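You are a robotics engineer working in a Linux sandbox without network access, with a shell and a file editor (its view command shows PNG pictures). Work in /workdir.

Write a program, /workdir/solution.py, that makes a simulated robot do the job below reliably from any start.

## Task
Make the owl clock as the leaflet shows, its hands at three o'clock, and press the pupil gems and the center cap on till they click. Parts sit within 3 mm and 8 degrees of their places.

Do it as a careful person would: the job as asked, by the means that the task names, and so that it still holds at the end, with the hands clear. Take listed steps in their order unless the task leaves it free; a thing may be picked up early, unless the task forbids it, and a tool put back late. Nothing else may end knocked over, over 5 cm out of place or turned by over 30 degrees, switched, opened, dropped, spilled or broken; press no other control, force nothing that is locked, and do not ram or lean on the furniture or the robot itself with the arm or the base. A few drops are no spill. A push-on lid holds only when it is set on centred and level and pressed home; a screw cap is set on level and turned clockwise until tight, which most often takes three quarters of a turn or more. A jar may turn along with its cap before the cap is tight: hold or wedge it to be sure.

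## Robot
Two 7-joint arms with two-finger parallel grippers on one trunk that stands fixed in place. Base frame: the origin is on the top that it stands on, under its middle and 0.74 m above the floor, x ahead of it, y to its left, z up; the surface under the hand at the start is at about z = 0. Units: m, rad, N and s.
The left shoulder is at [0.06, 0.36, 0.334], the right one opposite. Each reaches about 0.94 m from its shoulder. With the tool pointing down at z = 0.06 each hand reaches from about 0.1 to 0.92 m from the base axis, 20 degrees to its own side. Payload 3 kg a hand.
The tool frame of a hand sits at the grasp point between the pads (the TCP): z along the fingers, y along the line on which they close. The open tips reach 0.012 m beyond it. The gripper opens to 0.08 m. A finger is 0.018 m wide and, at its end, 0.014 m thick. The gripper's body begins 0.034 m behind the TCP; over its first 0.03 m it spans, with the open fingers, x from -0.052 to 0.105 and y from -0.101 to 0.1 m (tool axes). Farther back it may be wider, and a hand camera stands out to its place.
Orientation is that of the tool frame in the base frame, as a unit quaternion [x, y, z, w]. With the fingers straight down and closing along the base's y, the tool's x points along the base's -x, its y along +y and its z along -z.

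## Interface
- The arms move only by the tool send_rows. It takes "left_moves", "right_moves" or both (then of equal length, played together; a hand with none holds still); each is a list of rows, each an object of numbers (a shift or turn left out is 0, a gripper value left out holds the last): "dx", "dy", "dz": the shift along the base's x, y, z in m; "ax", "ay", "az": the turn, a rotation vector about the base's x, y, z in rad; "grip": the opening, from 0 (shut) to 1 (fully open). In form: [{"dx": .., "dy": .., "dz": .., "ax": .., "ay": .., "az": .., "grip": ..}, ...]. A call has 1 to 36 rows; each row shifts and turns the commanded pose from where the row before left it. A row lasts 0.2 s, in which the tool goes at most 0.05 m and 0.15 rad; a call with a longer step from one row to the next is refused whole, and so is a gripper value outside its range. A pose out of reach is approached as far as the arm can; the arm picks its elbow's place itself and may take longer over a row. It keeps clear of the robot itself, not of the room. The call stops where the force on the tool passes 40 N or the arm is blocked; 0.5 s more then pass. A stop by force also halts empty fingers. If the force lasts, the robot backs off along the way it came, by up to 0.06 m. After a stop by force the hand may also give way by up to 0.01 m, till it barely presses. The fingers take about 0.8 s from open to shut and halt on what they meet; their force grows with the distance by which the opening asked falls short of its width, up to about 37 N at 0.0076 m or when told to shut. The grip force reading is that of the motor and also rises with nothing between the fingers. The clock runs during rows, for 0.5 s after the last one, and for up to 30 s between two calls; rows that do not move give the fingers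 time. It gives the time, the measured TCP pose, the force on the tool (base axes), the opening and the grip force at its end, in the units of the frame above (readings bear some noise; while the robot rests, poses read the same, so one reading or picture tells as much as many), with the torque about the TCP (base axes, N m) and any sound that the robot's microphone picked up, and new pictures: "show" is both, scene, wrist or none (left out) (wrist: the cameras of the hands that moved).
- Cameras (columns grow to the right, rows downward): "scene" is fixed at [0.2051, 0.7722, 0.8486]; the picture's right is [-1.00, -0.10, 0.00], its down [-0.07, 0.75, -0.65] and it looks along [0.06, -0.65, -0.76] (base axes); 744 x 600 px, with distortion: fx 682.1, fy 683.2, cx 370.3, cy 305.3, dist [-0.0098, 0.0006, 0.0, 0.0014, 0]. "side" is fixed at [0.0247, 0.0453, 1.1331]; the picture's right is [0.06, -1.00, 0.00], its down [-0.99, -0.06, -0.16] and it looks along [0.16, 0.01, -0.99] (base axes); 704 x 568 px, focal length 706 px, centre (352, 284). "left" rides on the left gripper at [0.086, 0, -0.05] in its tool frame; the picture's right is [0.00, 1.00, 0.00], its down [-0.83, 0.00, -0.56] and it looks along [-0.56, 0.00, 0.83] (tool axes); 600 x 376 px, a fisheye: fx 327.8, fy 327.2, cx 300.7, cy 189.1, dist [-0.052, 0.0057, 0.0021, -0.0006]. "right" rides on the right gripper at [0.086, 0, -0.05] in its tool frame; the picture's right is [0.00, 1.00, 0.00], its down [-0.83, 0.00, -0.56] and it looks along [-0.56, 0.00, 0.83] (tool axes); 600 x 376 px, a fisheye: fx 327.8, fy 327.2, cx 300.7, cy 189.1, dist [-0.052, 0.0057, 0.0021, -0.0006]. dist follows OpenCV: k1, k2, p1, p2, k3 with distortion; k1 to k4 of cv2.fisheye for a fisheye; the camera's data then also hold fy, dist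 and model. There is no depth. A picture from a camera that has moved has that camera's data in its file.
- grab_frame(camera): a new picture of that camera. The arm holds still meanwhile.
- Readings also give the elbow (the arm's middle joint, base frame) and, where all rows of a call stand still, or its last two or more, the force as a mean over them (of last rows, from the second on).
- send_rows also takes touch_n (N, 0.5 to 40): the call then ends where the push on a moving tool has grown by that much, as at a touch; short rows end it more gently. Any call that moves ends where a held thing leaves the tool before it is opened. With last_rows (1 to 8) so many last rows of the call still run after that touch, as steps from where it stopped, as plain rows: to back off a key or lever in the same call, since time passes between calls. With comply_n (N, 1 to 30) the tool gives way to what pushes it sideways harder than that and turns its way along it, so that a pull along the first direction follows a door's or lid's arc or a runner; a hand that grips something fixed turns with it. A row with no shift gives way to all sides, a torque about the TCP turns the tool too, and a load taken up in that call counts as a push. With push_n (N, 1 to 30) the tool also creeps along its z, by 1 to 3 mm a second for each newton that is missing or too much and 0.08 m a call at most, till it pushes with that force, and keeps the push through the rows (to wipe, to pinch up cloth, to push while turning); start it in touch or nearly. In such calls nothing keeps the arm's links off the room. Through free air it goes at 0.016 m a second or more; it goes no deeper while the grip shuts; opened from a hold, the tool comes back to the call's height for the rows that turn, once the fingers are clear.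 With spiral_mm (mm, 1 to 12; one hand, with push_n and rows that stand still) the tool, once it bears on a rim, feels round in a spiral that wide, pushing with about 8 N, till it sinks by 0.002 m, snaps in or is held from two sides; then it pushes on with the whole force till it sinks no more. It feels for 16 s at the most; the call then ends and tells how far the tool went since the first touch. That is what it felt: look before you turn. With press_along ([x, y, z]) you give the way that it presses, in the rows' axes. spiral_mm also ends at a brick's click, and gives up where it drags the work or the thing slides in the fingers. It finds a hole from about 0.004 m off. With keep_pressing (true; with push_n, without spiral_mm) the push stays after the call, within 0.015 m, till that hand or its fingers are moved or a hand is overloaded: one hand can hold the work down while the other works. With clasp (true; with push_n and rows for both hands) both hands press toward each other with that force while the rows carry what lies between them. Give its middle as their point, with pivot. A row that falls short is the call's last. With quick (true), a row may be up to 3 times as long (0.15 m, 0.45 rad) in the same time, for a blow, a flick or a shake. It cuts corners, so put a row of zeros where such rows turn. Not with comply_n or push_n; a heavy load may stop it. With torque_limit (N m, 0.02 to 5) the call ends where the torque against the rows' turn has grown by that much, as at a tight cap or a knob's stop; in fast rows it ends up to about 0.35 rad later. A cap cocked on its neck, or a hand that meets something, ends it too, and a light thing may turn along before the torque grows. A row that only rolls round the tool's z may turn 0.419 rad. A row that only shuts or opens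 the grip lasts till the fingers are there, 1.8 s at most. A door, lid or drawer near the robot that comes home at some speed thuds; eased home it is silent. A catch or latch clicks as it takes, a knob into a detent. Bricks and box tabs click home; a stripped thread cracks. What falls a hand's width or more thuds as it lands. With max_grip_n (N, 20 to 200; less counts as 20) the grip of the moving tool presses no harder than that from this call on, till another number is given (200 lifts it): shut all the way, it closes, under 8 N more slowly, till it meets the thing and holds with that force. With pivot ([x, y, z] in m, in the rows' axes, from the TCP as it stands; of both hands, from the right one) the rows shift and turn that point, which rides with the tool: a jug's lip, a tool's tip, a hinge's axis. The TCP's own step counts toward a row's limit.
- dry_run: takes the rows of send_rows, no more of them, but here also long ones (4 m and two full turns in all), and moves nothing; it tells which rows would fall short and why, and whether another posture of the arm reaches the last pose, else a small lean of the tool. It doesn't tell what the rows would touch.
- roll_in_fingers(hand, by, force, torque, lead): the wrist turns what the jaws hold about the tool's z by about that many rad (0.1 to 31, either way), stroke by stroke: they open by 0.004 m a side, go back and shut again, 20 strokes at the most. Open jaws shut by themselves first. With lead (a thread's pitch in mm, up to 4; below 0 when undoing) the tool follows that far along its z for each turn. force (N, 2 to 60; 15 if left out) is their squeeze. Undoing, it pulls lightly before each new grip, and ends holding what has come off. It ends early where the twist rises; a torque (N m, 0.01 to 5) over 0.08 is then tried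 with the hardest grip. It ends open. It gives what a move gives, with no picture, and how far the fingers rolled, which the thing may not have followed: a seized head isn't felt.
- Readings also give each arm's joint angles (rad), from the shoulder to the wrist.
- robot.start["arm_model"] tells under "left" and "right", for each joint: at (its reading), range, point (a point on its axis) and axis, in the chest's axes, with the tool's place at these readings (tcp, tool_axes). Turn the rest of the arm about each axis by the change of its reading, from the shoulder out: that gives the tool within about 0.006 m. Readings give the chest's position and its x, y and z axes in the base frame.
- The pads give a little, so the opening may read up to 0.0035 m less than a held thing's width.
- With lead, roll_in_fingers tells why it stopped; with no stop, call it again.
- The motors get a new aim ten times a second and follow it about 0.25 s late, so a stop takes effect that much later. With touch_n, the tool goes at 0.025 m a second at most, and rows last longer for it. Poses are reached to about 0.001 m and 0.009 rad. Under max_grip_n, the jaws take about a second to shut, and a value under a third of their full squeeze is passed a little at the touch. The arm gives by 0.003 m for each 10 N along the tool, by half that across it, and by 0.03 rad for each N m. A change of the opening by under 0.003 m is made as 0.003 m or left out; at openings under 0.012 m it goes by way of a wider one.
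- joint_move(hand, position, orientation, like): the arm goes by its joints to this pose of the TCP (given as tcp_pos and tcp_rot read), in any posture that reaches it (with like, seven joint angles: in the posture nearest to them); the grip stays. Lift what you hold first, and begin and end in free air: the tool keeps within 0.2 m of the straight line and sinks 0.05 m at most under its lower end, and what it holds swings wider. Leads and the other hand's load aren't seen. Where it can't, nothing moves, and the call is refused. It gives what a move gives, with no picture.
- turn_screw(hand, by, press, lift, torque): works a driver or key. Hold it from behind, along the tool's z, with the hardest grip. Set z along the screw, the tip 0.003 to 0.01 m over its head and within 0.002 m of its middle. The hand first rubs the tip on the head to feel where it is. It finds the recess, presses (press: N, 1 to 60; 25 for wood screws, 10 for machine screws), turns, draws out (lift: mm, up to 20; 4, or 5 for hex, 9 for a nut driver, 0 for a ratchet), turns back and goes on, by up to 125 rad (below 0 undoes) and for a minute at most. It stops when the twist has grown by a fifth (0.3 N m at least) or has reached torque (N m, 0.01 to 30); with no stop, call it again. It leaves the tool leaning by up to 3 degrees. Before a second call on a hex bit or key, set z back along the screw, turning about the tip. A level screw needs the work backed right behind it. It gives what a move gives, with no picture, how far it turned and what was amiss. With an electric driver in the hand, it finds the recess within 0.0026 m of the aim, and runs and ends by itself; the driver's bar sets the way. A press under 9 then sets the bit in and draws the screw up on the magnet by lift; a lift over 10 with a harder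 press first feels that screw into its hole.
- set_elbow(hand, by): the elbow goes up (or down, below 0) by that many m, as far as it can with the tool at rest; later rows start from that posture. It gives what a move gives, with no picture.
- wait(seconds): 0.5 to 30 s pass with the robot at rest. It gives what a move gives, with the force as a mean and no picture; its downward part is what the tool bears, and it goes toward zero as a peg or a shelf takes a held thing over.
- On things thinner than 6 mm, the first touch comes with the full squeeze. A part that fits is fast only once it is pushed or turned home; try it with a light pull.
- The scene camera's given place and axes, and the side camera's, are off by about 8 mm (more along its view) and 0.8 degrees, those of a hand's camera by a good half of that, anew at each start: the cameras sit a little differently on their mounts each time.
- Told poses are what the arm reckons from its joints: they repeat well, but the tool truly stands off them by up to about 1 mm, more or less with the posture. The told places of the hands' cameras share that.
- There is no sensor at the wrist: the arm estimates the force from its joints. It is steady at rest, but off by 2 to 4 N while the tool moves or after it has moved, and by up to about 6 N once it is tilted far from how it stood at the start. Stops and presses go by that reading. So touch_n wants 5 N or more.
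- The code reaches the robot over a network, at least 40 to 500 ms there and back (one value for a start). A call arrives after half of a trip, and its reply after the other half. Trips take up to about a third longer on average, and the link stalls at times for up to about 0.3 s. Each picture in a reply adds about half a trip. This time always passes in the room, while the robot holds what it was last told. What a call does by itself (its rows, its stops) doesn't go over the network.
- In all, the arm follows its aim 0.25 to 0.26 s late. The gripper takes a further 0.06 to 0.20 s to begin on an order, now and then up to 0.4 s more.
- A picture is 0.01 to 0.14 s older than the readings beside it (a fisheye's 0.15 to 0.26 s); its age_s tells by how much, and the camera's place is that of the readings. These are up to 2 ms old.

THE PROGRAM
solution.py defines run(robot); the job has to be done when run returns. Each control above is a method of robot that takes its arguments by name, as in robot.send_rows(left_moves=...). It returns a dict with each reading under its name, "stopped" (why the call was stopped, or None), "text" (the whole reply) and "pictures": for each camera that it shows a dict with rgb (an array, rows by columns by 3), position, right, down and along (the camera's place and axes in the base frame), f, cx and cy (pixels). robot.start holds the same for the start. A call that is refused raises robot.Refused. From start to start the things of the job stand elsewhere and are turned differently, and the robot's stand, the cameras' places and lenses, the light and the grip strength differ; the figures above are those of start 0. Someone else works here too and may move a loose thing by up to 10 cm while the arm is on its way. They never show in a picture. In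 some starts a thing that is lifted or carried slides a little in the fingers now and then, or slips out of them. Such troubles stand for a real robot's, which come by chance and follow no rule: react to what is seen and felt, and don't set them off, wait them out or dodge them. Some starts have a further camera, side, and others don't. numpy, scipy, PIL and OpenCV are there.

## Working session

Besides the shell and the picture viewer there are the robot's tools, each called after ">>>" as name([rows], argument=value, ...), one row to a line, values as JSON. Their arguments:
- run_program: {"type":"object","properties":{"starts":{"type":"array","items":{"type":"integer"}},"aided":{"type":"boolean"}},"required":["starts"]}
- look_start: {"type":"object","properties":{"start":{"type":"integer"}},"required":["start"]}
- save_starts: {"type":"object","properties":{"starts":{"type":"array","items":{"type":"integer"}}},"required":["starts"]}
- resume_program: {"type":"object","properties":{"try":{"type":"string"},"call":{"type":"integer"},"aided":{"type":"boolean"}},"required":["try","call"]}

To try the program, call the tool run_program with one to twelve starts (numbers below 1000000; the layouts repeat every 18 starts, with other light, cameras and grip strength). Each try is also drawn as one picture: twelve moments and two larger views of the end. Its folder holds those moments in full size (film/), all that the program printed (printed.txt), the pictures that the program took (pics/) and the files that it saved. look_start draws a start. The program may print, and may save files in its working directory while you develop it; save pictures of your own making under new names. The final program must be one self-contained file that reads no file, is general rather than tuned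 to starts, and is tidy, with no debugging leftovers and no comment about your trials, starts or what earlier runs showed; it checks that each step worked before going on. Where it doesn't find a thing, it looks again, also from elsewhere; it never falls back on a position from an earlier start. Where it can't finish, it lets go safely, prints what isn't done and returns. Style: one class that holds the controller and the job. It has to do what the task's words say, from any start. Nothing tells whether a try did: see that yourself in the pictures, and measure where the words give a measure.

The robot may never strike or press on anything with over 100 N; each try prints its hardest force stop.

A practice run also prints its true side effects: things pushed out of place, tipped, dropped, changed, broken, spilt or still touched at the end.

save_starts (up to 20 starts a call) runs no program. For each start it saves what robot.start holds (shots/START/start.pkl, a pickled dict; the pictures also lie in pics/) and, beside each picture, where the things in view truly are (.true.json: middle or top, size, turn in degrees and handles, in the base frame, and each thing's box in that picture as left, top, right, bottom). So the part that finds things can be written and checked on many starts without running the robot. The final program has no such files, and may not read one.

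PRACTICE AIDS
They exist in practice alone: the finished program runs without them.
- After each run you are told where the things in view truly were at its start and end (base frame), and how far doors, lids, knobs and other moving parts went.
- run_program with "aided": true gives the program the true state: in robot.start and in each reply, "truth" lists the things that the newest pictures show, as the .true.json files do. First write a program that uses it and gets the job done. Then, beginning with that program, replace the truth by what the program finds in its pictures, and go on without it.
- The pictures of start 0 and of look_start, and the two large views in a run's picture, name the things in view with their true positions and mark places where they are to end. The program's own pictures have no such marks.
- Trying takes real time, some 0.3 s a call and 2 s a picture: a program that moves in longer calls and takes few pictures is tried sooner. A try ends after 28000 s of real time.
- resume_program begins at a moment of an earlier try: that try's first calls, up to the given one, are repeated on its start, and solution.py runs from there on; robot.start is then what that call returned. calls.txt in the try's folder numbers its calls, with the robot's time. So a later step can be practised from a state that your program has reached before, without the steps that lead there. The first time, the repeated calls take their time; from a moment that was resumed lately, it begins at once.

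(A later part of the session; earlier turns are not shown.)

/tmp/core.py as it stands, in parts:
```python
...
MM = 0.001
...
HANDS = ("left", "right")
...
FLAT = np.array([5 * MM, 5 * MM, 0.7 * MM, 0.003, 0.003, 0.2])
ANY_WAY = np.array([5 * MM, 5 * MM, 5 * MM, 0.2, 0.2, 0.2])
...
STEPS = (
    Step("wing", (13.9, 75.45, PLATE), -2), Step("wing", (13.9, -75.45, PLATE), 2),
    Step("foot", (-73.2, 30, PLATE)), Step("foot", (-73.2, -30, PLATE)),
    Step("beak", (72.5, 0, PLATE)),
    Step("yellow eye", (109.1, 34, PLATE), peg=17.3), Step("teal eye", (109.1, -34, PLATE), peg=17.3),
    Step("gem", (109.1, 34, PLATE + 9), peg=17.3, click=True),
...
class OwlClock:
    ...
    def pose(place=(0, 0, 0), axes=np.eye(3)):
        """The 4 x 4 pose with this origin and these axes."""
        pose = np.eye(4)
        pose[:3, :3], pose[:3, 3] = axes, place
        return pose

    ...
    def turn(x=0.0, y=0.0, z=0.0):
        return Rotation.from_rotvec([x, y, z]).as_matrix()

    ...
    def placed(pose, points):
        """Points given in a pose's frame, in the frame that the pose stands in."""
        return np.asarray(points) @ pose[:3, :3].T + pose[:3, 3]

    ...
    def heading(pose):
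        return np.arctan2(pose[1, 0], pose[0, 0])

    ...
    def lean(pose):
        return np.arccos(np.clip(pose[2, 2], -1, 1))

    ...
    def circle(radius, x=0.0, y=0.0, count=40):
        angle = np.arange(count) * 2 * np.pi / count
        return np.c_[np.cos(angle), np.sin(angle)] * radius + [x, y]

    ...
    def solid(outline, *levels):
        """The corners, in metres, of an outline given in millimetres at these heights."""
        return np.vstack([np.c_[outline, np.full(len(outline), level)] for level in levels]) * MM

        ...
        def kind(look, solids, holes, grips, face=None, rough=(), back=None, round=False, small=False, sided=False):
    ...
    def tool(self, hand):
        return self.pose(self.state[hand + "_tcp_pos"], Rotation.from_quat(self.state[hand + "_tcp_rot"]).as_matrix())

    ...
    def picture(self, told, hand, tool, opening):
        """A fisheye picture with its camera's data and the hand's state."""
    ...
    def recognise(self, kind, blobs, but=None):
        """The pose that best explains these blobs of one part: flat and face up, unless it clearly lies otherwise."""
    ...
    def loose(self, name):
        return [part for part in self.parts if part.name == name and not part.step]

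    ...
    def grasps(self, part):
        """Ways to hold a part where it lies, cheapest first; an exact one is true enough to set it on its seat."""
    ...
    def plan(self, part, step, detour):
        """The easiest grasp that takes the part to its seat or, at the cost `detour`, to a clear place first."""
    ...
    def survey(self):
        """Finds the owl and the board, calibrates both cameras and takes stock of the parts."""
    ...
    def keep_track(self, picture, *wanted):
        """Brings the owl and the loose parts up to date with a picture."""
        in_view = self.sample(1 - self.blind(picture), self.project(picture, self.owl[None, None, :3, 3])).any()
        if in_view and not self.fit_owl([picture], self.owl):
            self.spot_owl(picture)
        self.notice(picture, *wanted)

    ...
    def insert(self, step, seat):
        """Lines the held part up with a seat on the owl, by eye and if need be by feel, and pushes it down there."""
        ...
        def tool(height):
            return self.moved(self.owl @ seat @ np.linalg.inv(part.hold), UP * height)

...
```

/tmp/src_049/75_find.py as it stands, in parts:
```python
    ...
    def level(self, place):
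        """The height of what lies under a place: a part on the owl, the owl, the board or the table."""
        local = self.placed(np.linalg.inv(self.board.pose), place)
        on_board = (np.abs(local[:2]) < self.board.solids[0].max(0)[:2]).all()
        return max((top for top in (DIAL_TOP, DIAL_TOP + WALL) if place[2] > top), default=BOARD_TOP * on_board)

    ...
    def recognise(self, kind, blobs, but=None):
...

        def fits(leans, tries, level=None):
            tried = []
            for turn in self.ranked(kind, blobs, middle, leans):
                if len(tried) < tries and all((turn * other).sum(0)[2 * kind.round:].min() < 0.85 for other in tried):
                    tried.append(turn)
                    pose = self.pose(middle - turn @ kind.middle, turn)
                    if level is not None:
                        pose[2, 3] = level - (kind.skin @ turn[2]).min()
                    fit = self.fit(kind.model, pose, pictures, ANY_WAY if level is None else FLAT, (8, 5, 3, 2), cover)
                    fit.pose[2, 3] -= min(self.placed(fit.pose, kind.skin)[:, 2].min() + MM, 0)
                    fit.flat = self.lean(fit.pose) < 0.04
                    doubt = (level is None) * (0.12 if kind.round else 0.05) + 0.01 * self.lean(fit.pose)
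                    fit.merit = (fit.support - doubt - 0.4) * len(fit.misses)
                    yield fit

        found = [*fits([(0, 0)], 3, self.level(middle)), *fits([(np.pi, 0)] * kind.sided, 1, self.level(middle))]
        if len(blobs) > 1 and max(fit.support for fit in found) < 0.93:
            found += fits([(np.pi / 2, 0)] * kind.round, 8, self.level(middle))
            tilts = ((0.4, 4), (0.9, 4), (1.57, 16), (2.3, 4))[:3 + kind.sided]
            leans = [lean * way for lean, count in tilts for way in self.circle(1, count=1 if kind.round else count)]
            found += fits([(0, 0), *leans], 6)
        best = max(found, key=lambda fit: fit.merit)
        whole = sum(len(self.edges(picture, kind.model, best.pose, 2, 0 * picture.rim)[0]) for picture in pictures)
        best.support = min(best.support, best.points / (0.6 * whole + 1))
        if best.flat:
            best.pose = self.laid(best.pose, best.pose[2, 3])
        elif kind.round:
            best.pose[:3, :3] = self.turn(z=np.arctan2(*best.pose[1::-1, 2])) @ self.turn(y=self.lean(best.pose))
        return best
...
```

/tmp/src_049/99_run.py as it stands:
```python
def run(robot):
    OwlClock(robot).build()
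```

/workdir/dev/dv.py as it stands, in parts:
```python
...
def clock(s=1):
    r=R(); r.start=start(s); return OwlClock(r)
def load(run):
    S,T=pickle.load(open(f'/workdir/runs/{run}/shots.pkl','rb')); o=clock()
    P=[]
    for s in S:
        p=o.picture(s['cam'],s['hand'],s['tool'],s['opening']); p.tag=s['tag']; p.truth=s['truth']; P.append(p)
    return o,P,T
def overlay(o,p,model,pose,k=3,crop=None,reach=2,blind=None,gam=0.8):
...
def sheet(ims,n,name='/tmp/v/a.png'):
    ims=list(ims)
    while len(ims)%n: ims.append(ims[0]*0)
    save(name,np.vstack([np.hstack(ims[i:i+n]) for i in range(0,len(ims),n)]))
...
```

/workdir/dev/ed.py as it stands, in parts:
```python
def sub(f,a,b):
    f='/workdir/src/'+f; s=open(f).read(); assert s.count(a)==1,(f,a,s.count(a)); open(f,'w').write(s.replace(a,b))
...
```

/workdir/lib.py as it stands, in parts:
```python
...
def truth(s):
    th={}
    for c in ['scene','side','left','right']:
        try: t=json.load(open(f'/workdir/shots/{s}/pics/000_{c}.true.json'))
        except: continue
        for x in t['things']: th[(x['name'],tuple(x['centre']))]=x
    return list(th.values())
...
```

```bash
cd /workdir && cat src/40_geom.py src/45_shape.py src/50_arm.py src/60_move.py
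```

```text
    # ------------------------------------------------------------------ poses

    @staticmethod
    def pose(place=(0, 0, 0), axes=np.eye(3)):
        """The 4 x 4 pose with this origin and these axes."""
        pose = np.eye(4)
        pose[:3, :3], pose[:3, 3] = axes, place
        return pose

    @staticmethod
    def turn(x=0.0, y=0.0, z=0.0):
        return Rotation.from_rotvec([x, y, z]).as_matrix()

    @staticmethod
    def placed(pose, points):
        """Points given in a pose's frame, in the frame that the pose stands in."""
        return np.asarray(points) @ pose[:3, :3].T + pose[:3, 3]

    @staticmethod
    def heading(pose):
        return np.arctan2(pose[1, 0], pose[0, 0])

    @staticmethod
    def lean(pose):
        return np.arccos(np.clip(pose[2, 2], -1, 1))

    def moved(self, pose, shift, turn=(0, 0, 0)):
        """The pose shifted along, and turned on the spot about, the base's axes."""
        return self.pose(pose[:3, 3] + shift, self.turn(*turn) @ pose[:3, :3])

    def laid(self, pose, level):
        """The pose brought to a level, and to lie flat."""
        return self.pose([*pose[:2, 3], level], self.turn(z=self.heading(pose)))

    @staticmethod
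    def offset(start, end):
        """The shift and the turn, in base axes, that lead from one pose to another."""
        return np.r_[end[:3, 3] - start[:3, 3], Rotation.from_matrix(end[:3, :3] @ start[:3, :3].T).as_rotvec()]

    # ------------------------------------------------------------------ shapes, built of convex solids

    @staticmethod
    def circle(radius, x=0.0, y=0.0, count=40):
        angle = np.arange(count) * 2 * np.pi / count
        return np.c_[np.cos(angle), np.sin(angle)] * radius + [x, y]

    @staticmethod
    def box(x0, x1, y0, y1):
        return np.array([[x0, y0], [x1, y0], [x1, y1], [x0, y1]], float)

    @staticmethod
    def solid(outline, *levels):
        """The corners, in metres, of an outline given in millimetres at these heights."""
        return np.vstack([np.c_[outline, np.full(len(outline), level)] for level in levels]) * MM

    @staticmethod
    def cloud(solids):
        """Points along the edges of these solids."""
        return np.vstack([np.linspace(corners, np.roll(corners, 1, 0), 1 + 70 // len(corners), False).reshape(-1, 3)
                          for corners in solids])

    @staticmethod
    def lattice(*values):
        """Every combination of these values, one in a row."""
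        return np.stack(np.meshgrid(*values, indexing="ij"), -1).reshape(-1, len(values))

    def plan_view(self, solids, pose, cell, corner, shape):
        """The cells of a grid (rows along x, columns along y) that these solids cover."""
        mask = np.zeros(shape, np.uint8)
        for solid in solids:
            cells = (self.placed(pose, solid)[:, 1::-1] - corner[::-1]) / cell
            cv2.fillConvexPoly(mask, cv2.convexHull(np.round(8 * cells).astype(np.int32)), 1, shift=3)
        return mask

    def fingers(self, opening):
        """Both fingers in the tool frame, each as a tip and a shank."""
        gap = opening / 2 / MM
        tip = np.vstack([self.solid(self.box(-9, 9, gap, gap + 12), 10),
                         self.solid(self.box(-10, 10, gap, gap + 18), -10)])
        shank = np.vstack([self.solid(self.box(-10, 10, gap + 3, gap + 18), -10),
                           self.solid(self.box(-11, 11, gap + 3, gap + 27), -45)])
        return [solid * [1, side, 1] for solid in (tip, shank) for side in (1, -1)]

    def owl_shape(self):
        """The body as layers of (look, solids), about the dial's middle, with x toward the head."""
        circle, box, solid = self.circle, self.box, self.solid

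        def peg(x, y, height):
            return np.vstack([solid(circle(2.9, x, y, 16), PLATE, height - 1.5), solid(circle(1.4, x, y, 16), height)])

        ear = np.vstack([[[143, 38], [120, 71]], circle(3, 157.4, 68.7, 12)])
        branch = np.vstack([circle(6, x, y, 16) for x in (-84.9, -71) for y in (53.9, -53.9)])
        head = [[60, 70], [143, 71.5], [143, -71.5], [60, -70]]
        plate = [circle([95.4, 91.8], 10, 0, 72), head, ear, ear * [1, -1], branch]
        ticks = [solid(box(45.1, 49.9, -half, half), 0) @ self.turn(z=hour * np.pi / 6)
                 for hour, half in enumerate([1.25, 0.75, 0.75] * 4)]
        paired = (109.1, 34, 17.3), (35.9, 74.7, 8.3), (-8.1, 76.2, 8.3), (-73.2, 39, 8.3), (-73.2, 21, 8.3)
        pegs = [peg(78, 0, 8.3), peg(67, 0, 8.3)] + [peg(x, side * y, top) for side in (1, -1) for x, y, top in paired]
        return [("dark", [solid(outline, PLATE - 9, PLATE) for outline in plate]),
                ("light", [solid(circle(52.1, count=72), 0)]),
                ("dark", ticks), ("light", pegs), ("dark", [solid(circle(5.9), 0, 0.8), peg(0, 0, 28)])]

    def part_shapes(self):
        """The kinds of part, each about the middle of its holes at its underside, as it lies on the owl.

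        A grip is a pair of opposite places on the part's side, in millimetres; a rough one only serves to move it
        about, as does the one across its faces. A small part has a blind hole; a sided one has another outline when
        upside down; one with a back then has another colour.
        """
        circle, solid = self.circle, self.solid

        def kind(look, solids, holes, grips, face=None, rough=(), back=None, round=False, small=False, sided=False):
            model = [(look, face or solids)]
            model += [("black" if look == "dark" else "dark", [solid(circle(3.35, *at, 24), level) for at in holes])
                      for level in (-0.1, 9)[:2 - small]]
            cloud = self.cloud(face or solids)
            plan = self.plan_view(face or solids, np.eye(4), MM, (-0.06, -0.06), (120, 120))
            middle = np.r_[(np.argwhere(plan).mean(0) - 60) * MM, cloud[:, 2].mean()]
            walls = [[np.linspace([*place, 0.5], [*place, 8.5], 10) for place in grip] for grip in (*grips, *rough)]
            walls += [[np.linspace([0, -4, level], [0, 4, level], 10) for level in (0, 9)]] * (not small)
            return Record(look=look, solids=solids, model=model, cloud=cloud, skin=self.cloud(solids), middle=middle,
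                          area=plan.sum() * MM ** 2, walls=np.array(walls) * MM, true_grips=len(grips),
                          back=back, round=round, small=small, sided=sided)

        def across(radius):
            return [(place, -place) for place in circle(radius, count=16)[:8]]

        def clock_hand(look, root, tip):
            blade = [[5, root], [tip - 6, 3], [tip, 0], [tip - 6, -3], [5, -root]]
            return kind(look, [solid(circle(9), 0, 9), solid(blade, 0, 1.6)], [(0, 0)], across(8.6)[1::2],
                        rough=across(9.2)[::2], sided=True)

        def eye(look):
            disc = [solid(circle(26), 0, 9)], [(0, 0)], across(26)
            return kind(look, *disc, [solid(circle(20), 9)], back=kind("white", *disc, round=True), round=True)

        cos, sin = circle(1, count=64).T
        wing = np.c_[53.85 * cos - 4, sin * (15.8 + 4.7 * cos)]
        toes = [circle(6.3, -8.9, y, 24) for y in (-11.8, 0, 11.8)]
        foot = [np.vstack([circle(4, x, y, 16) for x in (4, -5) for y in (14, -14)]), *toes]
        askew = [((-3.1 + x, y), (-3.1 - x, -y)) for x, side in ((13.9, 5.1), (14.7, 9.5), (9.6, 17), (6, 18.4))
                 for y in (side, -side)]
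        beak = [[16.25, 0], [9.5, 11.75], [1.6, 11.75], [-18.15, 0], [1.6, -11.75], [9.5, -11.75]]
        gem = np.vstack([solid(circle(radius), level) for radius, level in ((8.8, 0), (9.2, 8.7), (5, 13.1))])
        cap = np.vstack([solid(circle(radius), level)
                         for radius, level in ((7.8, 0), (7.8, 8.8), (7, 12.2), (4.8, 13.5), (2, 14.4))])
        return {
            "wing": kind("purple", [solid(wing, 0, 9)], [(22, 0), (-22, 0)], [((8, 16.45), (8, -16.45))],
                         rough=[((-16, 14.4), (-16, -14.4)), ((28, 15), (28, -15))]),
            "foot": kind("pink", [solid(outline, 0, 9) for outline in foot], [(0, 9), (0, -9)],
                         [((8, 0), (-15.2, 0)), ((-3, 18), (-3, -18))], rough=askew),
            "beak": kind("orange", [solid(beak, 0, 9)], [(5.5, 0), (-5.5, 0)],
                         [((5.5, 11.75), (5.5, -11.75))],
                         rough=[((9.5, 11.75), (-3, -9)), ((9.5, -11.75), (-3, 9)), (beak[0], beak[3])]),
            "yellow eye": eye("yellow"), "teal eye": eye("teal"),
            "hour hand": clock_hand("red", 3.7, 30), "minute hand": clock_hand("blue", 3.2, 44),
            "cap": kind("gold", [cap], [(0, 0)], across(8), round=True, small=True, sided=True),
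            "gem": kind("dark", [gem], [(0, 0)], across(9.2), round=True, small=True, sided=True),
        }

    # ------------------------------------------------------------------ the arms' geometry

    @staticmethod
    def balls(start, end, count, radius, guard=0.0):
        """A row of balls: centre, radius, and the radius by which the robot keeps them off its arms' bases."""
        return [(*centre, radius, radius + guard) for centre in np.linspace(start, end, count)]

    @staticmethod
    def other(hand):
        return HANDS[hand == "left"]

    def arm_model(self, hand):
        """Joint axes of an arm, and balls that cover its links."""
        told = self.robot.start["arm_model"][hand]
        chest = np.array(self.robot.start["chest position"])
        point, axis = np.array(told["point"]) + chest, np.array(told["axis"])
        axis /= np.linalg.norm(axis, axis=1)[:, None]
        tool = self.pose(told["tcp"] + chest, Rotation.from_matrix(np.array(told["tool_axes"]).T).as_matrix())
        shoulder, upper, elbow, wrist = point[1:5]
        fore = axis[4] * np.sign(axis[4] @ (wrist - elbow))
        x, y = shoulder[:2]

        def on_tool(start, end, *size):
            return self.balls(*self.placed(tool, [start, end]), *size)

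        links = {
            0: self.balls(shoulder - 0.062 * axis[1], shoulder + 0.062 * axis[1], 3, 0.07),
            2: self.balls(0.7 * shoulder + 0.3 * upper, upper, 4, 0.06)
            + self.balls(elbow - 0.055 * axis[3], elbow + 0.055 * axis[3], 3, 0.058),
            4: self.balls(wrist - 0.35 * fore, wrist - 0.2 * fore, 3, 0.06)
            + self.balls(wrist - 0.13 * fore, wrist, 3, 0.045),
            5: self.balls(wrist - 0.07 * axis[5], wrist + 0.07 * axis[5], 3, 0.05, 0.008)
            + on_tool((0, 0, -0.215), (0, 0, -0.215), 1, 0.052),
            6: on_tool((0, 0, -0.17), (0, 0, -0.125), 2, 0.048)
            + on_tool((0, -0.07, -0.068), (0, 0.07, -0.068), 5, 0.036, 0.008)
            + on_tool((0.055, 0, -0.11), (0.092, 0, -0.06), 3, 0.024, -0.017),
        }
        base = (self.balls((x, y, 0.19), (x, y, 0.26), 2, 0.066)
                + self.balls((x, y, 0.06), (x - 0.08, y, 0.06), 2, 0.09)
                + self.balls((x, y, 0.13), (x, y, 0.13), 1, 0.092)
                + self.balls((x - 0.11, y - 0.05, 0), (x - 0.11, y + 0.05, 0), 2, 0.06))
        return Record(point=point, axis=axis, tool=tool, rest=np.array(told["at"]), range=np.array(told["range"]),
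                      balls=np.vstack(list(links.values())), base=np.array(base),
                      link=np.concatenate([[joint] * len(balls) for joint, balls in links.items()]))

    def link_poses(self, hand, angles):
        """How far each link has moved from its start, for many postures at once: turns and shifts."""
        arm = self.arms[hand]
        turn, shift, turns, shifts = np.tile(np.eye(3), (len(angles), 1, 1)), np.zeros((len(angles), 3)), [], []
        for joint in range(7):
            own = Rotation.from_rotvec((angles[:, joint] - arm.rest[joint])[:, None] * arm.axis[joint]).as_matrix()
            shift = shift + np.einsum("nij,nj->ni", turn, arm.point[joint] - own @ arm.point[joint])
            turn = turn @ own
            turns.append(turn)
            shifts.append(shift)
        return np.stack(turns, 1), np.stack(shifts, 1)

    def tool_at(self, hand, angles):
        turns, shifts = self.link_poses(hand, angles[None])
        return self.pose(shifts[0, 6], turns[0, 6]) @ self.arms[hand].tool

    def solve(self, hand, poses, angles, steps=40):
        """Joint angles for many tool poses, by damped steps from the given ones, and which of them arrive."""
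        arm = self.arms[hand]
        low, high = arm.range[:, 0] + 0.05, arm.range[:, 1] - 0.05
        for _ in range(steps):
            turns, shifts = self.link_poses(hand, angles)
            tip = turns[:, 6] @ arm.tool[:3, 3] + shifts[:, 6]
            twist = Rotation.from_matrix(poses[:, :3, :3] @ (turns[:, 6] @ arm.tool[:3, :3]).transpose(0, 2, 1))
            error = np.c_[poses[:, :3, 3] - tip, 0.3 * twist.as_rotvec()]
            axes = np.einsum("nkij,kj->nki", turns, arm.axis)
            levers = tip[:, None] - np.einsum("nkij,kj->nki", turns, arm.point) - shifts
            slope = np.concatenate([np.cross(axes, levers), 0.3 * axes], 2)
            pull = np.einsum("nki,ni->nk", slope, error)
            slope *= ~((angles <= low) & (pull < 0) | (angles >= high) & (pull > 0))[..., None]
            damped = slope.transpose(0, 2, 1) @ slope + 3e-4 * np.eye(6)
            step = (slope @ np.linalg.solve(damped, error[..., None]))[..., 0]
            angles = np.clip(angles + step / np.maximum(1, 2 * np.abs(step).max(1))[:, None], low, high)
        return angles, np.linalg.norm(error, axis=1) < MM

    def covering(self, hand, angles):
        """The balls that cover an arm for many postures."""
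        arm = self.arms[hand]
        turns, shifts = self.link_poses(hand, angles)
        centres = np.einsum("nkij,kj->nki", turns[:, arm.link], arm.balls[:, :3]) + shifts[:, arm.link]
        return np.concatenate([centres, np.tile(arm.balls[:, 3:], (len(angles), 1, 1))], 2)

    def clearance(self, hand, angles, idle=None, floor=-0.03):
        """The arm's distance from the robot, the leaflet, the walls and the level `floor`, for many postures."""
        def gap(these, those, guarded=True):
            apart = np.linalg.norm(these[:, :, None, :3] - those[..., None, :, :3], axis=-1)
            return (apart - these[:, :, None, 3 + guarded] - those[..., None, :, 3]).min((1, 2))

        arm, partner = self.arms[hand], self.other(hand)
        balls = self.covering(hand, angles).astype(np.float32)
        idle = self.joints(partner) if idle is None else idle
        mast = (self.balls((0, 0, 0.025), (0, 0, 0.025), 1, 0.05)
                + self.balls((0.05, 0, 0.088), (-0.08, 0, 0.088), 5, 0.028)
                + self.balls((0, 0, 0.12), (-0.13, 0, 0.83), 16, 0.026)
                + self.balls((-0.13, -0.08, 0.88), (-0.13, 0.08, 0.88), 3, 0.07))
        around = np.vstack([self.arms[partner].base, self.covering(partner, idle[None])[0]]).astype(np.float32)
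        x, y, z, radius, _ = balls.transpose(2, 0, 1)
        leaflet = np.maximum(0.808 * (LEAFLET_FOOT - x) + 0.589 * z,
                             np.maximum(self.leaflet[0] - y, y - self.leaflet[1]))
        walls = np.minimum(np.minimum(ROOM_DEPTH - x, y - self.wall), np.maximum(SHELF_FRONT - x, SHELF_BOTTOM - z))
        room = np.minimum(np.minimum(leaflet, walls) + 0.015, z - floor) - radius
        room -= 0.01 * (room < 0.015)
        return np.min([gap(balls[:, arm.link > 0], np.float32(mast), False), gap(balls[:, arm.link > 0], around),
                       gap(balls[:, arm.link >= 4], arm.base), gap(balls[:, arm.link >= 5], balls[:, arm.link <= 2]),
                       room[:, arm.link > 0].min(1)], 0)

    def rest_posture(self, hand):
        """The arm drawn up and turned away from the work, as far as the wall lets it."""
        for away, twist in ((-1.2, 0), (-1.2, 0.8), (-0.4, 0), (-0.15, 0), (0, 0)):
            angles = np.array([away, -0.6, twist, 2.6, 0.0, 1.14, -np.pi / 2])
            balls = self.covering(hand, angles[None])[0]
            if (balls[:, 1] - balls[:, 3]).min() > self.wall + 0.05:
                break
        return angles

    def strain(self, hand, angles):
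        """How awkward postures are: twisted, near a joint's end, or near something; from CRAMPED on, too near."""
        arm = self.arms[hand]
        spare = np.minimum(angles - arm.range[:, 0], arm.range[:, 1] - angles)
        room = self.clearance(hand, angles, self.rest_posture(self.other(hand)))
        return (angles ** 2 @ [0.03, 0.05, 0.2, 0, 0.15, 0, 0.01] + 4 * np.maximum(0.25 - spare, 0).sum(1)
                + 90 * np.maximum(0.045 - room, 0) + 2 * (room < 0.015) + CRAMPED * (room < 0.005))

    def postures(self, hand, poses, seeds=8):
        """The easiest posture for each tool pose, and its strain: infinite where there is none."""
        arm = self.arms[hand]
        side = arm.axis[0, 2]
        bearing = np.arctan2(*(poses[:, :3, 3] - arm.point[0]).T[1::-1])
        roll = side * (bearing - np.arctan2(-poses[:, 0, 1], poses[:, 1, 1]))
        best, least = np.tile([0.0, 0.2, 0.0, 2.4, 0.0, 0.5, 0.0], (len(poses), 1)), np.full(len(poses), np.inf)
        best[:, 0], best[:, 6] = side * bearing, (roll + 1.25 * np.pi) % (2 * np.pi) - 1.25 * np.pi
        chosen = np.arange(len(poses))
        for widest in (1.3, 0.9):
            spread = np.tile(np.linspace(0, widest, seeds), len(chosen))[:, None] * [0.8, 0.4, 1, 0.2, 1.6, 0.4, 1.6]
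            start = np.repeat(best[chosen], seeds, 0) + spread * self.random.normal(size=spread.shape)
            angles, arrived = self.solve(hand, np.repeat(poses[chosen], seeds, 0), np.clip(start, *arm.range.T))
            cost = np.where(arrived, self.strain(hand, angles), np.inf).reshape(-1, seeds)
            best[chosen], least[chosen] = angles[cost.argmin(1) + seeds * np.arange(len(chosen))], cost.min(1)
            chosen = np.flatnonzero((least > 1.5) & (least < CRAMPED + AWKWARD))
            if least.min() < 0.7 or not len(chosen):
                break
        return best, np.where(least < CRAMPED, least, np.inf)

    # ------------------------------------------------------------------ moving

    def tool(self, hand):
        return self.pose(self.state[hand + "_tcp_pos"], Rotation.from_quat(self.state[hand + "_tcp_rot"]).as_matrix())

    def joints(self, hand):
        return np.array(self.state[hand + "_joint angles"])

    def opening(self, hand):
        return self.state[hand + "_opening"]

    def note(self, reply):
        """Keeps a call's readings, and whether a click was heard."""
        self.state = reply
        self.clicked |= any(sound in str(reply.get("heard")) for sound in ("snap", "click"))

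    def rows(self, hand, goal, stride=0.04):
        """Rows that lead the commanded pose straight to the goal."""
        way = self.offset(self.aim[hand], goal)
        count = int(min(36, max(np.linalg.norm(way[:3]) / stride, np.linalg.norm(way[3:]) / 0.12) + 1))
        return [dict(zip(("dx", "dy", "dz", "ax", "ay", "az"), map(float, way / count)))] * count

    def send(self, hand, rows, goal=None, **options):
        """Plays rows; true if they ran through and the tool stands at the goal."""
        self.note(self.robot.send_rows(**{hand + "_moves": rows}, **options))
        arrived = (goal is not None and not self.state["stopped"]
                   and np.linalg.norm(self.offset(self.tool(hand), goal) * [1, 1, 1, 0.1, 0.1, 0.1]) < 4 * MM)
        self.aim[hand] = goal if arrived else self.tool(hand)
        return arrived

    def glide(self, hand, goal, stride=0.04, **options):
        """Moves the tool straight to the goal; true if it gets there."""
        return self.send(hand, self.rows(hand, goal, stride), goal, **options)

    def jaws(self, hand, width, **options):
        self.send(hand, [{"grip": float(np.clip(width / FULL_OPENING, 0, 1))}], self.aim[hand], **options)

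    def route(self, hand, goal):
        """Postures that lead the arm to the goal on clear straight lines in joint space; none if there is no way."""
        start = self.joints(hand)
        ends = np.array([start, goal])
        lifted = [self.moved(self.tool_at(hand, angles), shift) for angles in ends
                  for shift in ((0, 0, 0.06), (0.05, 0, 0.15), (0.12, 0, 0.1))]
        near = self.solve(hand, np.array(lifted), np.repeat(ends, 3, 0))[0]
        between = start + (goal - start) * self.random.uniform(0, 1, (150, 7))
        between += self.random.normal(0, 0.4, (150, 7)) - [0, 0.3, 0, 0.3, 0, 0, 0]
        nodes = np.vstack([ends, near, np.clip(between, *(self.arms[hand].range + [0.1, -0.1]).T)])
        room = self.clearance(hand, nodes, floor=0.05)
        needed = min(0.03, room[0] - 0.004, room[1] - 0.004)
        nodes = nodes[room > needed]
        length = np.linalg.norm((nodes[:, None] - nodes) * [1, 1, 1, 1, 0.5, 0.5, 0.2], axis=2) + 0.5
        lowest = min(TRAVEL_HEIGHT, self.tool(hand)[2, 3], self.tool_at(hand, goal)[2, 3]) - 0.012
        for _ in range(300):
            distance, previous = shortest_path(length, indices=1, return_predecessors=True)
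            if np.isinf(distance[0]):
                break
            path = [0]
            while path[-1] != 1:
                path.append(previous[path[-1]])
            for a, b in zip(path, path[1:]):
                line = np.linspace(nodes[a], nodes[b], int(12 * length[a, b]))
                turns, shifts = self.link_poses(hand, line)
                height = (turns[:, 6] @ self.arms[hand].tool[:3, 3] + shifts[:, 6])[:, 2]
                if self.clearance(hand, line, floor=0.05).min() < needed or height.min() < lowest:
                    length[a, b] = length[b, a] = np.inf
                    break
            else:
                return list(nodes[path[1:]])
        return []

    def hop(self, hand, angles, halvings=2):
        """A short move by the joints or, where the robot refuses that, in halves and in the end by rows."""
        pose = self.tool_at(hand, angles)
        try:
            self.note(self.robot.joint_move(hand=hand, position=pose[:3, 3].tolist(), like=angles.tolist(),
                                            orientation=Rotation.from_matrix(pose[:3, :3]).as_quat().tolist()))
        except self.robot.Refused:
            if not halvings:
                return self.glide(hand, pose)
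            return all(self.hop(hand, end, halvings - 1) for end in ((self.joints(hand) + angles) / 2, angles))
        self.aim[hand] = self.tool(hand) if self.state["stopped"] else pose
        return not self.state["stopped"]

    def swing(self, hand, goal):
        """Takes the arm to a posture through free air; false if it doesn't get there."""
        path = self.route(hand, goal) or self.route(hand, goal)
        for node in path:
            start = self.joints(hand)
            pieces = int(np.abs((node - start) * [1, 1, 1, 1, 0.7, 0.7, 0.2]).max() / 1.1) + 1
            if not all(self.hop(hand, angles) for angles in np.linspace(start, node, pieces + 1)[1:]):
                return False
        return bool(path)

    def rise(self, hand):
        """Lifts the tool straight up to the height at which it travels."""
        if self.aim[hand][2, 3] < TRAVEL_HEIGHT - 0.005:
            self.glide(hand, self.moved(self.aim[hand], UP * (TRAVEL_HEIGHT - self.aim[hand][2, 3])), 0.025)

    def park(self, hand):
        """Takes an arm up and out of the way."""
        self.rise(hand)
        if np.abs(self.joints(hand) - self.rest_posture(hand)).max() > 0.3:
            self.swing(hand, self.rest_posture(hand))

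    def reach(self, way):
        """Brings an arm to the posture in which a way begins, with the other arm parked; remembers a failure."""
        self.park(self.other(way.hand))
        self.active = way.hand
        self.rise(way.hand)
        arrived = self.swing(way.hand, way.above)
        if not arrived and (self.held is None or self.holding()):
            self.failures.append((way.hand, way.pose))
        return arrived
```

```bash
cd /workdir && cat > dev/replay.py <<'EOF'
"""pictures of a production run, with the tool pose worked out from the camera's"""
from dv import *
import glob
def pictures(run):
    o=clock(int(run.split('start')[-1])%18); P={}
    st=o.robot.start; off={}
    for h in HANDS:
        p=o.picture(st['pictures'][h],h,o.tool(h),0.08); off[h]=np.linalg.inv(p.told)@p.tool
    for f in sorted(glob.glob(f'/workdir/runs/{run}/pics/*.png')):
        n,h=os.path.basename(f)[:-4].split('_')
        if int(n)==0: continue
        t=json.load(open(f[:-4]+'.json')); t['rgb']=cv2.imread(f)[...,::-1]
        p=o.picture(t,h,None,0.08 if int(n)<85 else 0.03); p.tool=p.told@off[h]; p.n=int(n); P[int(n)]=p
    return o,P
def surveyed(run):
    """plays the survey on the run's pictures"""
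    o,P=pictures(run); queue=[P[k] for k in sorted(P)]
    o.look=lambda *a,**k: queue.pop(0)
    print('survey',o.survey(),'next',queue[0].n); del o.look
    return o,P
EOF
cat > /tmp/t.py <<'EOF'
import sys; sys.path.insert(0,'/workdir/dev')
from replay import *
o,P=surveyed('051_start192')
print('board',o.board.pose[:3,3],np.degrees(o.heading(o.board.pose)),'owl',o.owl[:3,3],np.degrees(o.heading(o.owl)),o.leaflet,o.mount)
for p in o.parts: print(p.name,p.pose[:3,3]*1e3)
part=o.loose('minute hand')[0]
o.keep_track(P[667]); print(o.owl[:3,3])
for a,b in ((541,544),(547,550),(653,656),(659,662)):
    blobs=[min(o.blobs(P[k],part.kind,part),key=lambda b:np.linalg.norm(b.place-part.pose[:3,3])) for k in (a,b)]
    fit=o.recognise(part.kind,blobs,part); print(a,fit.support,fit.flat,fit.pose[:3,3]*1e3,np.degrees(o.heading(fit.pose)),np.degrees(o.lean(fit.pose)),fit.pose[:3,2])
    part.pose,part.flat=fit.pose,fit.flat
    g=o.grasps(part); print(' grasps',len(g),[round(x.cost,1) for x in g[:10]])
    pl=o.plan(part,STEPS[10],2); print(' plan',pl and (pl.hand,pl.total,pl.final))
ims=[overlay(o,P[k],part.kind.model,part.pose,k=4,crop=450) for k in (659,662)]
os.system('rm -f /tmp/v/a.png'); sheet(ims,2)
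EOF
time python3 /tmp/t.py; python3 -c "
import sys; sys.path.insert(0,'/workdir')
from lib import *
for t in truth(12): print(t['name'],t['centre'],t.get('yaw'),t.get('tilt'))"
```

```text
survey True next 77
board [0.33 0.18 0.01] 0.26261529076122897 owl [0.34 0.23 0.03] 1.1001139752402107 [-0.02  0.42] {'left': array([-0.  ,  0.  ,  0.  , -0.01,  0.  , -0.  ]), 'right': array([-0.01,  0.  , -0.  ,  0.  , -0.  ,  0.  ])}
wing [337.87 457.34   8.96]
foot [110.2   71.53   0.05]
foot [169.89 173.88   9.07]
beak [320.51  29.7    9.04]
teal eye [436.84 353.96   8.92]
hour hand [196.31  29.4    8.96]
minute hand [166.75 -86.34   0.09]
cap [321.21 -25.11   8.96]
gem [272.43 362.47   8.97]
gem [309.35 379.32   8.96]
yellow eye [440.45  20.87   8.95]
wing [ 397.85 -141.12    8.95]
[0.34 0.23 0.03]
541 0.8938775510204081 True [167.03 -80.03   3.7 ] 108.57667062061854 8.537736462515939e-07 [0. 0. 1.]
 grasps 0 []
 plan None
547 0.889344262295082 True [167.   -80.1    4.06] 108.49353388346465 1.2074182697257333e-06 [0. 0. 1.]
 grasps 0 []
 plan None
653 0.9061224489795918 True [166.92 -80.23   3.85] 108.49145484396416 0.0 [0. 0. 1.]
 grasps 0 []
 plan None
659 0.9139344262295082 True [166.99 -80.16   3.73] 108.48009969949658 0.0 [0. 0. 1.]
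 grasps 0 []
 plan None
owl clock body [0.325, 0.18, 0.036] -90.0 0
owl wing [0.343, 0.457, 0.014] 89.0 0
yellow eye disc [0.442, 0.022, 0.014] -32.0 0
owl foot [0.112, 0.073, 0.005] 98.0 0
owl wing [0.401, -0.138, 0.014] 139.0 0
teal eye disc [0.437, 0.353, 0.014] -148.0 0
owl foot [0.166, 0.177, 0.014] -125.0 0
owl beak [0.319, 0.03, 0.014] -70.0 0
hour hand [0.204, 0.025, 0.014] -120.0 0
minute hand [0.162, -0.063, 0.014] 19.0 0
pupil gem [0.273, 0.363, 0.016] -56.0 0
pupil gem [0.31, 0.38, 0.016] -90.0 0
center cap [0.32, -0.025, 0.016] -90.0 0
owl clock leaflet [0.595, 0.18, 0.133] -90.0 0
beige project board [0.325, 0.18, 0.005] -90.0 0
real	0m18.027s
user	0m17.280s
sys	0m0.814s
```

View /tmp/v/a.png

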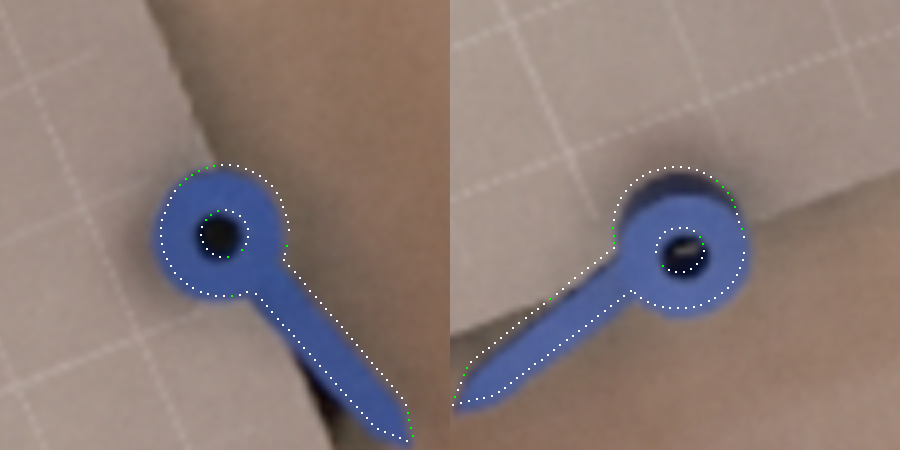

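```bash
cd /workdir && cat dev/ed.py && cat > /tmp/e.py <<'EOF'
import sys; sys.path.insert(0,'/workdir/dev')
from ed import *
sub('src/75_find.py','''        found = [*fits([(0, 0)], 3, self.level(middle)), *fits([(np.pi, 0)] * kind.sided, 1, self.level(middle))]
''','''        levels, found = {self.level(middle + aside) for aside in self.solid(self.circle(8, count=8), 0)}, []
        for level in levels:
            found += [*fits([(0, 0)], 3, level), *fits([(np.pi, 0)] * kind.sided, 1, level)]
''')
EOF
python3 /tmp/e.py; grep -n "levels, found" src/75_find.py; python3 /tmp/t.py | tail -13
awk '{print $4}' runs/051_start185/calls.txt | tr '\n' ' ' | sed 's/joint_move/j/g; s/wait grab_frame/P/g; s/send_rows/s/g; s/ //g' | fold -w 200
```

```text
def sub(f,a,b):
    f='/workdir/src/'+f; s=open(f).read(); assert s.count(a)==1,(f,a,s.count(a)); open(f,'w').write(s.replace(a,b))
def func(f,name,new):
    """replace a whole method"""
    import re
    f='/workdir/src/'+f; s=open(f).read()
    m=re.search(r'(?ms)^    (@staticmethod\n    )?def %s\(.*?(?=^\n    (def |@|# ---)|\Z)'%name,s); assert m,name
    open(f,'w').write(s[:m.start()]+new.strip('\n')+'\n'+s[m.end():])
[0.34 0.23 0.03]
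541 0.8938775510204081 True [167.03 -80.03   3.7 ] 108.57667062061854 8.537736462515939e-07 [0. 0. 1.]
 grasps 0 []
 plan None
547 0.889344262295082 True [167.   -80.1    4.06] 108.49353388346465 1.2074182697257333e-06 [0. 0. 1.]
 grasps 0 []
 plan None
653 0.9061224489795918 True [166.92 -80.23   3.85] 108.49145484396416 0.0 [0. 0. 1.]
 grasps 0 []
 plan None
659 0.9139344262295082 True [166.99 -80.16   3.73] 108.48009969949658 0.0 [0. 0. 1.]
 grasps 0 []
 plan None
jjPjPjPjPjPjPjPjjjPjPjPjPjPjPjjjPjPjssPsPsPsPssjjsPsPsssssssPsjPjPjjjjssPsPsPsPssjsPsPsssssssPsjPjPjjjjjssPsPsPsPssjsPsPsssssssPsjjPjjjjPjjjjjjssPsPsPsPssjjjPsssssssjjPjPjssPsPsPsPssjsPsPsssssssPsjPjP
jPjssPsPsPsPssjsPsPsssssssPsjPjPjssPsPsPsPssjsPsPsssssssPsjPjPjjjjssPsPsPsPssjsPsPsssssssPsjPjPjssPsPsPsPssjsPsPssssssssPsjjPjPjssPsPsPsPssjsPsPsjPsssssssjPjPjPjjjjPjPjPjPjPjPjPjPjPjPjPjPjPjPjPjPjPjPj
jPjPjPjPjPjPjjjPjPjPjjPjPjPjPjPjPjjjjPjPjjPjjjjsjjjsjjPjPjjjjPjPjPjjPjPjPjPjPjPjPjjjjPjjjjPjjPjPjPjPjPjjPjjjjjPjssPsPsPsPssjjjPsssssssjjPjPjssPsPsPsPssjsPsPssssssssPsjPjPjjjjssPsPsPsPssjsssjPjPjssPsPs
PsPssjsPsPsssssssPsjPjPjPjssPsPsPsPssjPsssssssjPjPjssPsPsPsPssjsPsPsssssssPsjPjPjPjssPsPsPsPssjsPsPssssssssPsjPjPjPjPjjTraceback (most recent call last):
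  File "/tmp/e.py", line 3, in <module>
    sub('src/75_find.py','''        found = [*fits([(0, 0)], 3, self.level(middle)), *fits([(np.pi, 0)] * kind.sided, 1, self.level(middle))]
    ~~~^^^^^^^^^^^^^^^^^^^^^^^^^^^^^^^^^^^^^^^^^^^^^^^^^^^^^^^^^^^^^^^^^^^^^^^^^^^^^^^^^^^^^^^^^^^^^^^^^^^^^^^^^^^^^^^^^^^^^^^^^^^^^^^^^^^^^^
    ''','''        levels, found = {self.level(middle + aside) for aside in self.solid(self.circle(8, count=8), 0)}, []
    ^^^^^^^^^^^^^^^^^^^^^^^^^^^^^^^^^^^^^^^^^^^^^^^^^^^^^^^^^^^^^^^^^^^^^^^^^^^^^^^^^^^^^^^^^^^^^^^^^^^^^^^^^^^^^^^^^^^
            for level in levels:
            ^^^^^^^^^^^^^^^^^^^^
                found += [*fits([(0, 0)], 3, level), *fits([(np.pi, 0)] * kind.sided, 1, level)]
                ^^^^^^^^^^^^^^^^^^^^^^^^^^^^^^^^^^^^^^^^^^^^^^^^^^^^^^^^^^^^^^^^^^^^^^^^^^^^^^^^
    ''')
    ^^^^
  File "/workdir/dev/ed.py", line 2, in sub
    f='/workdir/src/'+f; s=open(f).read(); assert s.count(a)==1,(f,a,s.count(a)); open(f,'w').write(s.replace(a,b))
                           ~~~~^^^
FileNotFoundError: [Errno 2] No such file or directory: '/workdir/src/src/75_find.py'
```

```bash
cd /workdir && sed -i "s#src/75_find.py#75_find.py#" /tmp/e.py && python3 /tmp/e.py && python3 /tmp/t.py | tail -12; ls runs/051_start185/pics | grep png | sed 's/_left.png/l/; s/_right.png/r/' | tr '\n' ' ' | cut -c400-1500
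```

```text
541 0.9349593495934959 True [167.77 -80.64   8.61] 108.62922499850457 0.0 [0. 0. 1.]
 grasps 378 [np.float64(0.0), np.float64(0.0), np.float64(0.0), np.float64(0.0), np.float64(0.6), np.float64(0.6), np.float64(0.6), np.float64(0.6), np.float64(0.6), np.float64(0.6)]
 plan ('left', np.float64(0.2768568183417952), True)
547 0.9032258064516129 True [167.76 -80.58   8.88] 108.58593064235961 8.537736462515939e-07 [0. 0. 1.]
 grasps 390 [np.float64(0.0), np.float64(0.0), np.float64(0.0), np.float64(0.0), np.float64(0.6), np.float64(0.6), np.float64(0.6), np.float64(0.6), np.float64(0.6), np.float64(0.6)]
 plan ('left', np.float64(0.5683554918360095), True)
653 0.9043824701195219 True [167.68 -80.76   8.85] 108.56970506515994 0.0 [0. 0. 1.]
 grasps 390 [np.float64(0.0), np.float64(0.0), np.float64(0.0), np.float64(0.0), np.float64(0.6), np.float64(0.6), np.float64(0.6), np.float64(0.6), np.float64(0.6), np.float64(0.6)]
 plan ('left', np.float64(0.19689386451655005), True)
659 0.9083665338645418 True [167.73 -80.66   8.65] 108.54165554596987 0.0 [0. 0. 1.]
 grasps 380 [np.float64(0.0), np.float64(0.0), np.float64(0.0), np.float64(0.0), np.float64(0.6), np.float64(0.6), np.float64(0.6), np.float64(0.6), np.float64(0.6), np.float64(0.6)]
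 plan ('left', np.float64(0.31333996648806184), True)
 349l 352l 355l 362l 365l 374l 378l 381l 390r 393r 396r 399r 406r 409r 418r 422r 425r 431r 434r 437r 440r 446r 449r 460r 465r 468r 473r 477r 480r 483r 489r 492r 496r 507r 510r 513r 519l 523l 526l 529l 532l 535l 538l 541l 545l 548l 551l 554l 557l 560l 563l 567l 570l 573l 577l 580l 583l 586l 589l 593l 598l 601l 604l 608l 611l 615l 618l 621l 624l 630r 633r 637r 657r 660r 666l 670l 673l 677l 680l 683l 686l 689l 692l 696l 702l 708l 712l 715l 718l 721l 725l 729l 736r 741r 744r 747r 750r 759r 770r 773r 778r 781r 784r 787r 793r 796r 807r 811r 814r 822l 825l 828l 831l 840l 843l 849l 852l 855l 858l 864l 867l 876l 880l 883l 886l 892l 895l 898l 901l 906l 916l 919l 924l 927l 930l 933l 939l 942l 952l 956l 959l 962l 967l 970l 973l 976l 982l 985l 995l 999l 
```

```bash
cd /workdir && cp /tmp/src_049/75_find.py src/75_find.py && cat > /tmp/e.py <<'EOF'
import sys; sys.path.insert(0,'/workdir/dev')
from ed import *
f='75_find.py'
sub(f,'''        """The height of what lies under a place: a part on the owl, the owl, the board or the table."""
        local = self.placed(np.linalg.inv(self.board.pose), place)
        on_board = (np.abs(local[:2]) < self.board.solids[0].max(0)[:2]).all()
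''','''        """The height of what bears a part whose holes are at this place: another part, the owl, board or table."""
        local = self.placed(np.linalg.inv(self.board.pose), place)
        on_board = (np.abs(local[:2]) < self.board.solids[0].max(0)[:2] + 4 * MM).all()
''')
sub(f,"def fits(leans, tries, level=None):","def fits(leans, tries, resting=True):")
sub(f,'''                    if level is not None:
                        pose[2, 3] = level - (kind.skin @ turn[2]).min()
                    fit = self.fit(kind.model, pose, pictures, ANY_WAY if level is None else FLAT, (8, 5, 3, 2), cover)
''','''                    if resting:
                        pose[2, 3] = self.level([*pose[:2, 3], middle[2]]) - (kind.skin @ turn[2]).min()
                    fit = self.fit(kind.model, pose, pictures, FLAT if resting else ANY_WAY, (8, 5, 3, 2), cover)
''')
sub(f,"doubt = (level is None) * (0.12","doubt = (not resting) * (0.12")
sub(f,"found = [*fits([(0, 0)], 3, self.level(middle)), *fits([(np.pi, 0)] * kind.sided, 1, self.level(middle))]","found = [*fits([(0, 0)], 3), *fits([(np.pi, 0)] * kind.sided, 1)]")
sub(f,"fits([(np.pi / 2, 0)] * kind.round, 8, self.level(middle))","fits([(np.pi / 2, 0)] * kind.round, 8)")
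sub(f,"fits([(0, 0), *leans], 6)","fits([(0, 0), *leans], 6, resting=False)")
EOF
python3 /tmp/e.py && python3 /tmp/t.py | tail -12 | cut -c1-110; cat dev/t_rec.py
cat > /tmp/t2.py <<'EOF'
import sys; sys.path.insert(0,'/workdir/dev')
from replay import *
ims=[]
for n in ('483_right','489_right','492_right','496_right','507_right','510_right','513_right','519_left','523_left','526_left','529_left','532_left','718_left','721_left','725_left','729_left','736_right','741_right','744_right','747_right'):
    im=cv2.imread(f'/workdir/runs/051_start185/pics/{n}.png')[...,::-1]; im=cv2.resize((255*(im/255)**0.7).astype(np.uint8),(400,250),interpolation=cv2.INTER_AREA)
    cv2.putText(im,n[:5],(5,18),0,0.6,(255,255,0),2); ims.append(im)
os.system('rm -f /tmp/v/a.png'); sheet(ims,4)
EOF
python3 /tmp/t2.py
```

```text
541 0.9349593495934959 True [167.77 -80.64   8.61] 108.62922499850457 0.0 [0. 0. 1.]
 grasps 378 [np.float64(0.0), np.float64(0.0), np.float64(0.0), np.float64(0.0), np.float64(0.6), np.float64(0
 plan ('left', np.float64(0.2768568183417952), True)
547 0.9032258064516129 True [167.76 -80.58   8.88] 108.58593064235961 8.537736462515939e-07 [0. 0. 1.]
 grasps 390 [np.float64(0.0), np.float64(0.0), np.float64(0.0), np.float64(0.0), np.float64(0.6), np.float64(0
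 plan ('left', np.float64(0.5683554918360095), True)
653 0.9043824701195219 True [167.68 -80.76   8.85] 108.56970506515994 0.0 [0. 0. 1.]
 grasps 390 [np.float64(0.0), np.float64(0.0), np.float64(0.0), np.float64(0.0), np.float64(0.6), np.float64(0
 plan ('left', np.float64(0.19689386451655005), True)
659 0.9083665338645418 True [167.73 -80.66   8.65] 108.54165554596987 0.0 [0. 0. 1.]
 grasps 380 [np.float64(0.0), np.float64(0.0), np.float64(0.0), np.float64(0.0), np.float64(0.6), np.float64(0
 plan ('left', np.float64(0.31333996648806184), True)
# recognition on every inspected pair before a pick; args: run globs
import sys,re,time,glob; sys.path.insert(0,'/workdir/dev')
from dv import *
NM={'wing':'owl wing','foot':'owl foot','beak':'owl beak','yellow eye':'yellow eye disc','teal eye':'teal eye disc','gem':'pupil gem','hour hand':'hour hand','minute hand':'minute hand','cap':'center cap'}
N=0
for d in sorted(sum([glob.glob('/workdir/runs/'+a) for a in sys.argv[1:]],[])):
    o,D=dump(d)
    for n in range(2,len(D)):
        if not(D[n].by=='pick' and D[n-1].by=='look' and D[n-2].by=='look'): continue
        restore(o,D[n]); L=[p for p in o.parts if not p.step]
        part=min(L,key=lambda p:np.linalg.norm(p.pose[:2,3]-D[n].tool[:2,3])); k=part.kind; x=o.placed(part.pose,k.middle)
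        B=[sorted(o.blobs(p,k,part),key=lambda b:np.linalg.norm(b.place-x))[:1] for p in D[n-2:n]]; B=[b[0] for b in B if b and np.linalg.norm(b[0].place-x)<.03]
        if len(B)<2: print(d[-11:],part.name,n,'blobs',len(B)); continue
        T=[t for t in D[n-1].truth if t['name']==NM[part.name]]; t=min(T,key=lambda t:np.linalg.norm(t['centre']-x))
        f=o.recognise(k,B,part); lean=np.degrees(o.lean(f.pose)); N+=1
        rival=max([g.merit for g in o.found if abs(np.degrees(o.lean(g.pose))-t['tilt'])>8],default=0)
        if abs(lean-t['tilt'])>3 or rival>.8*f.merit: print(d[-11:],part.name,n,'true',t['tilt'],'found %.0f s%.2f merit %.0f rival %.0f'%(lean,f.support,f.merit,rival))
print(N)
```

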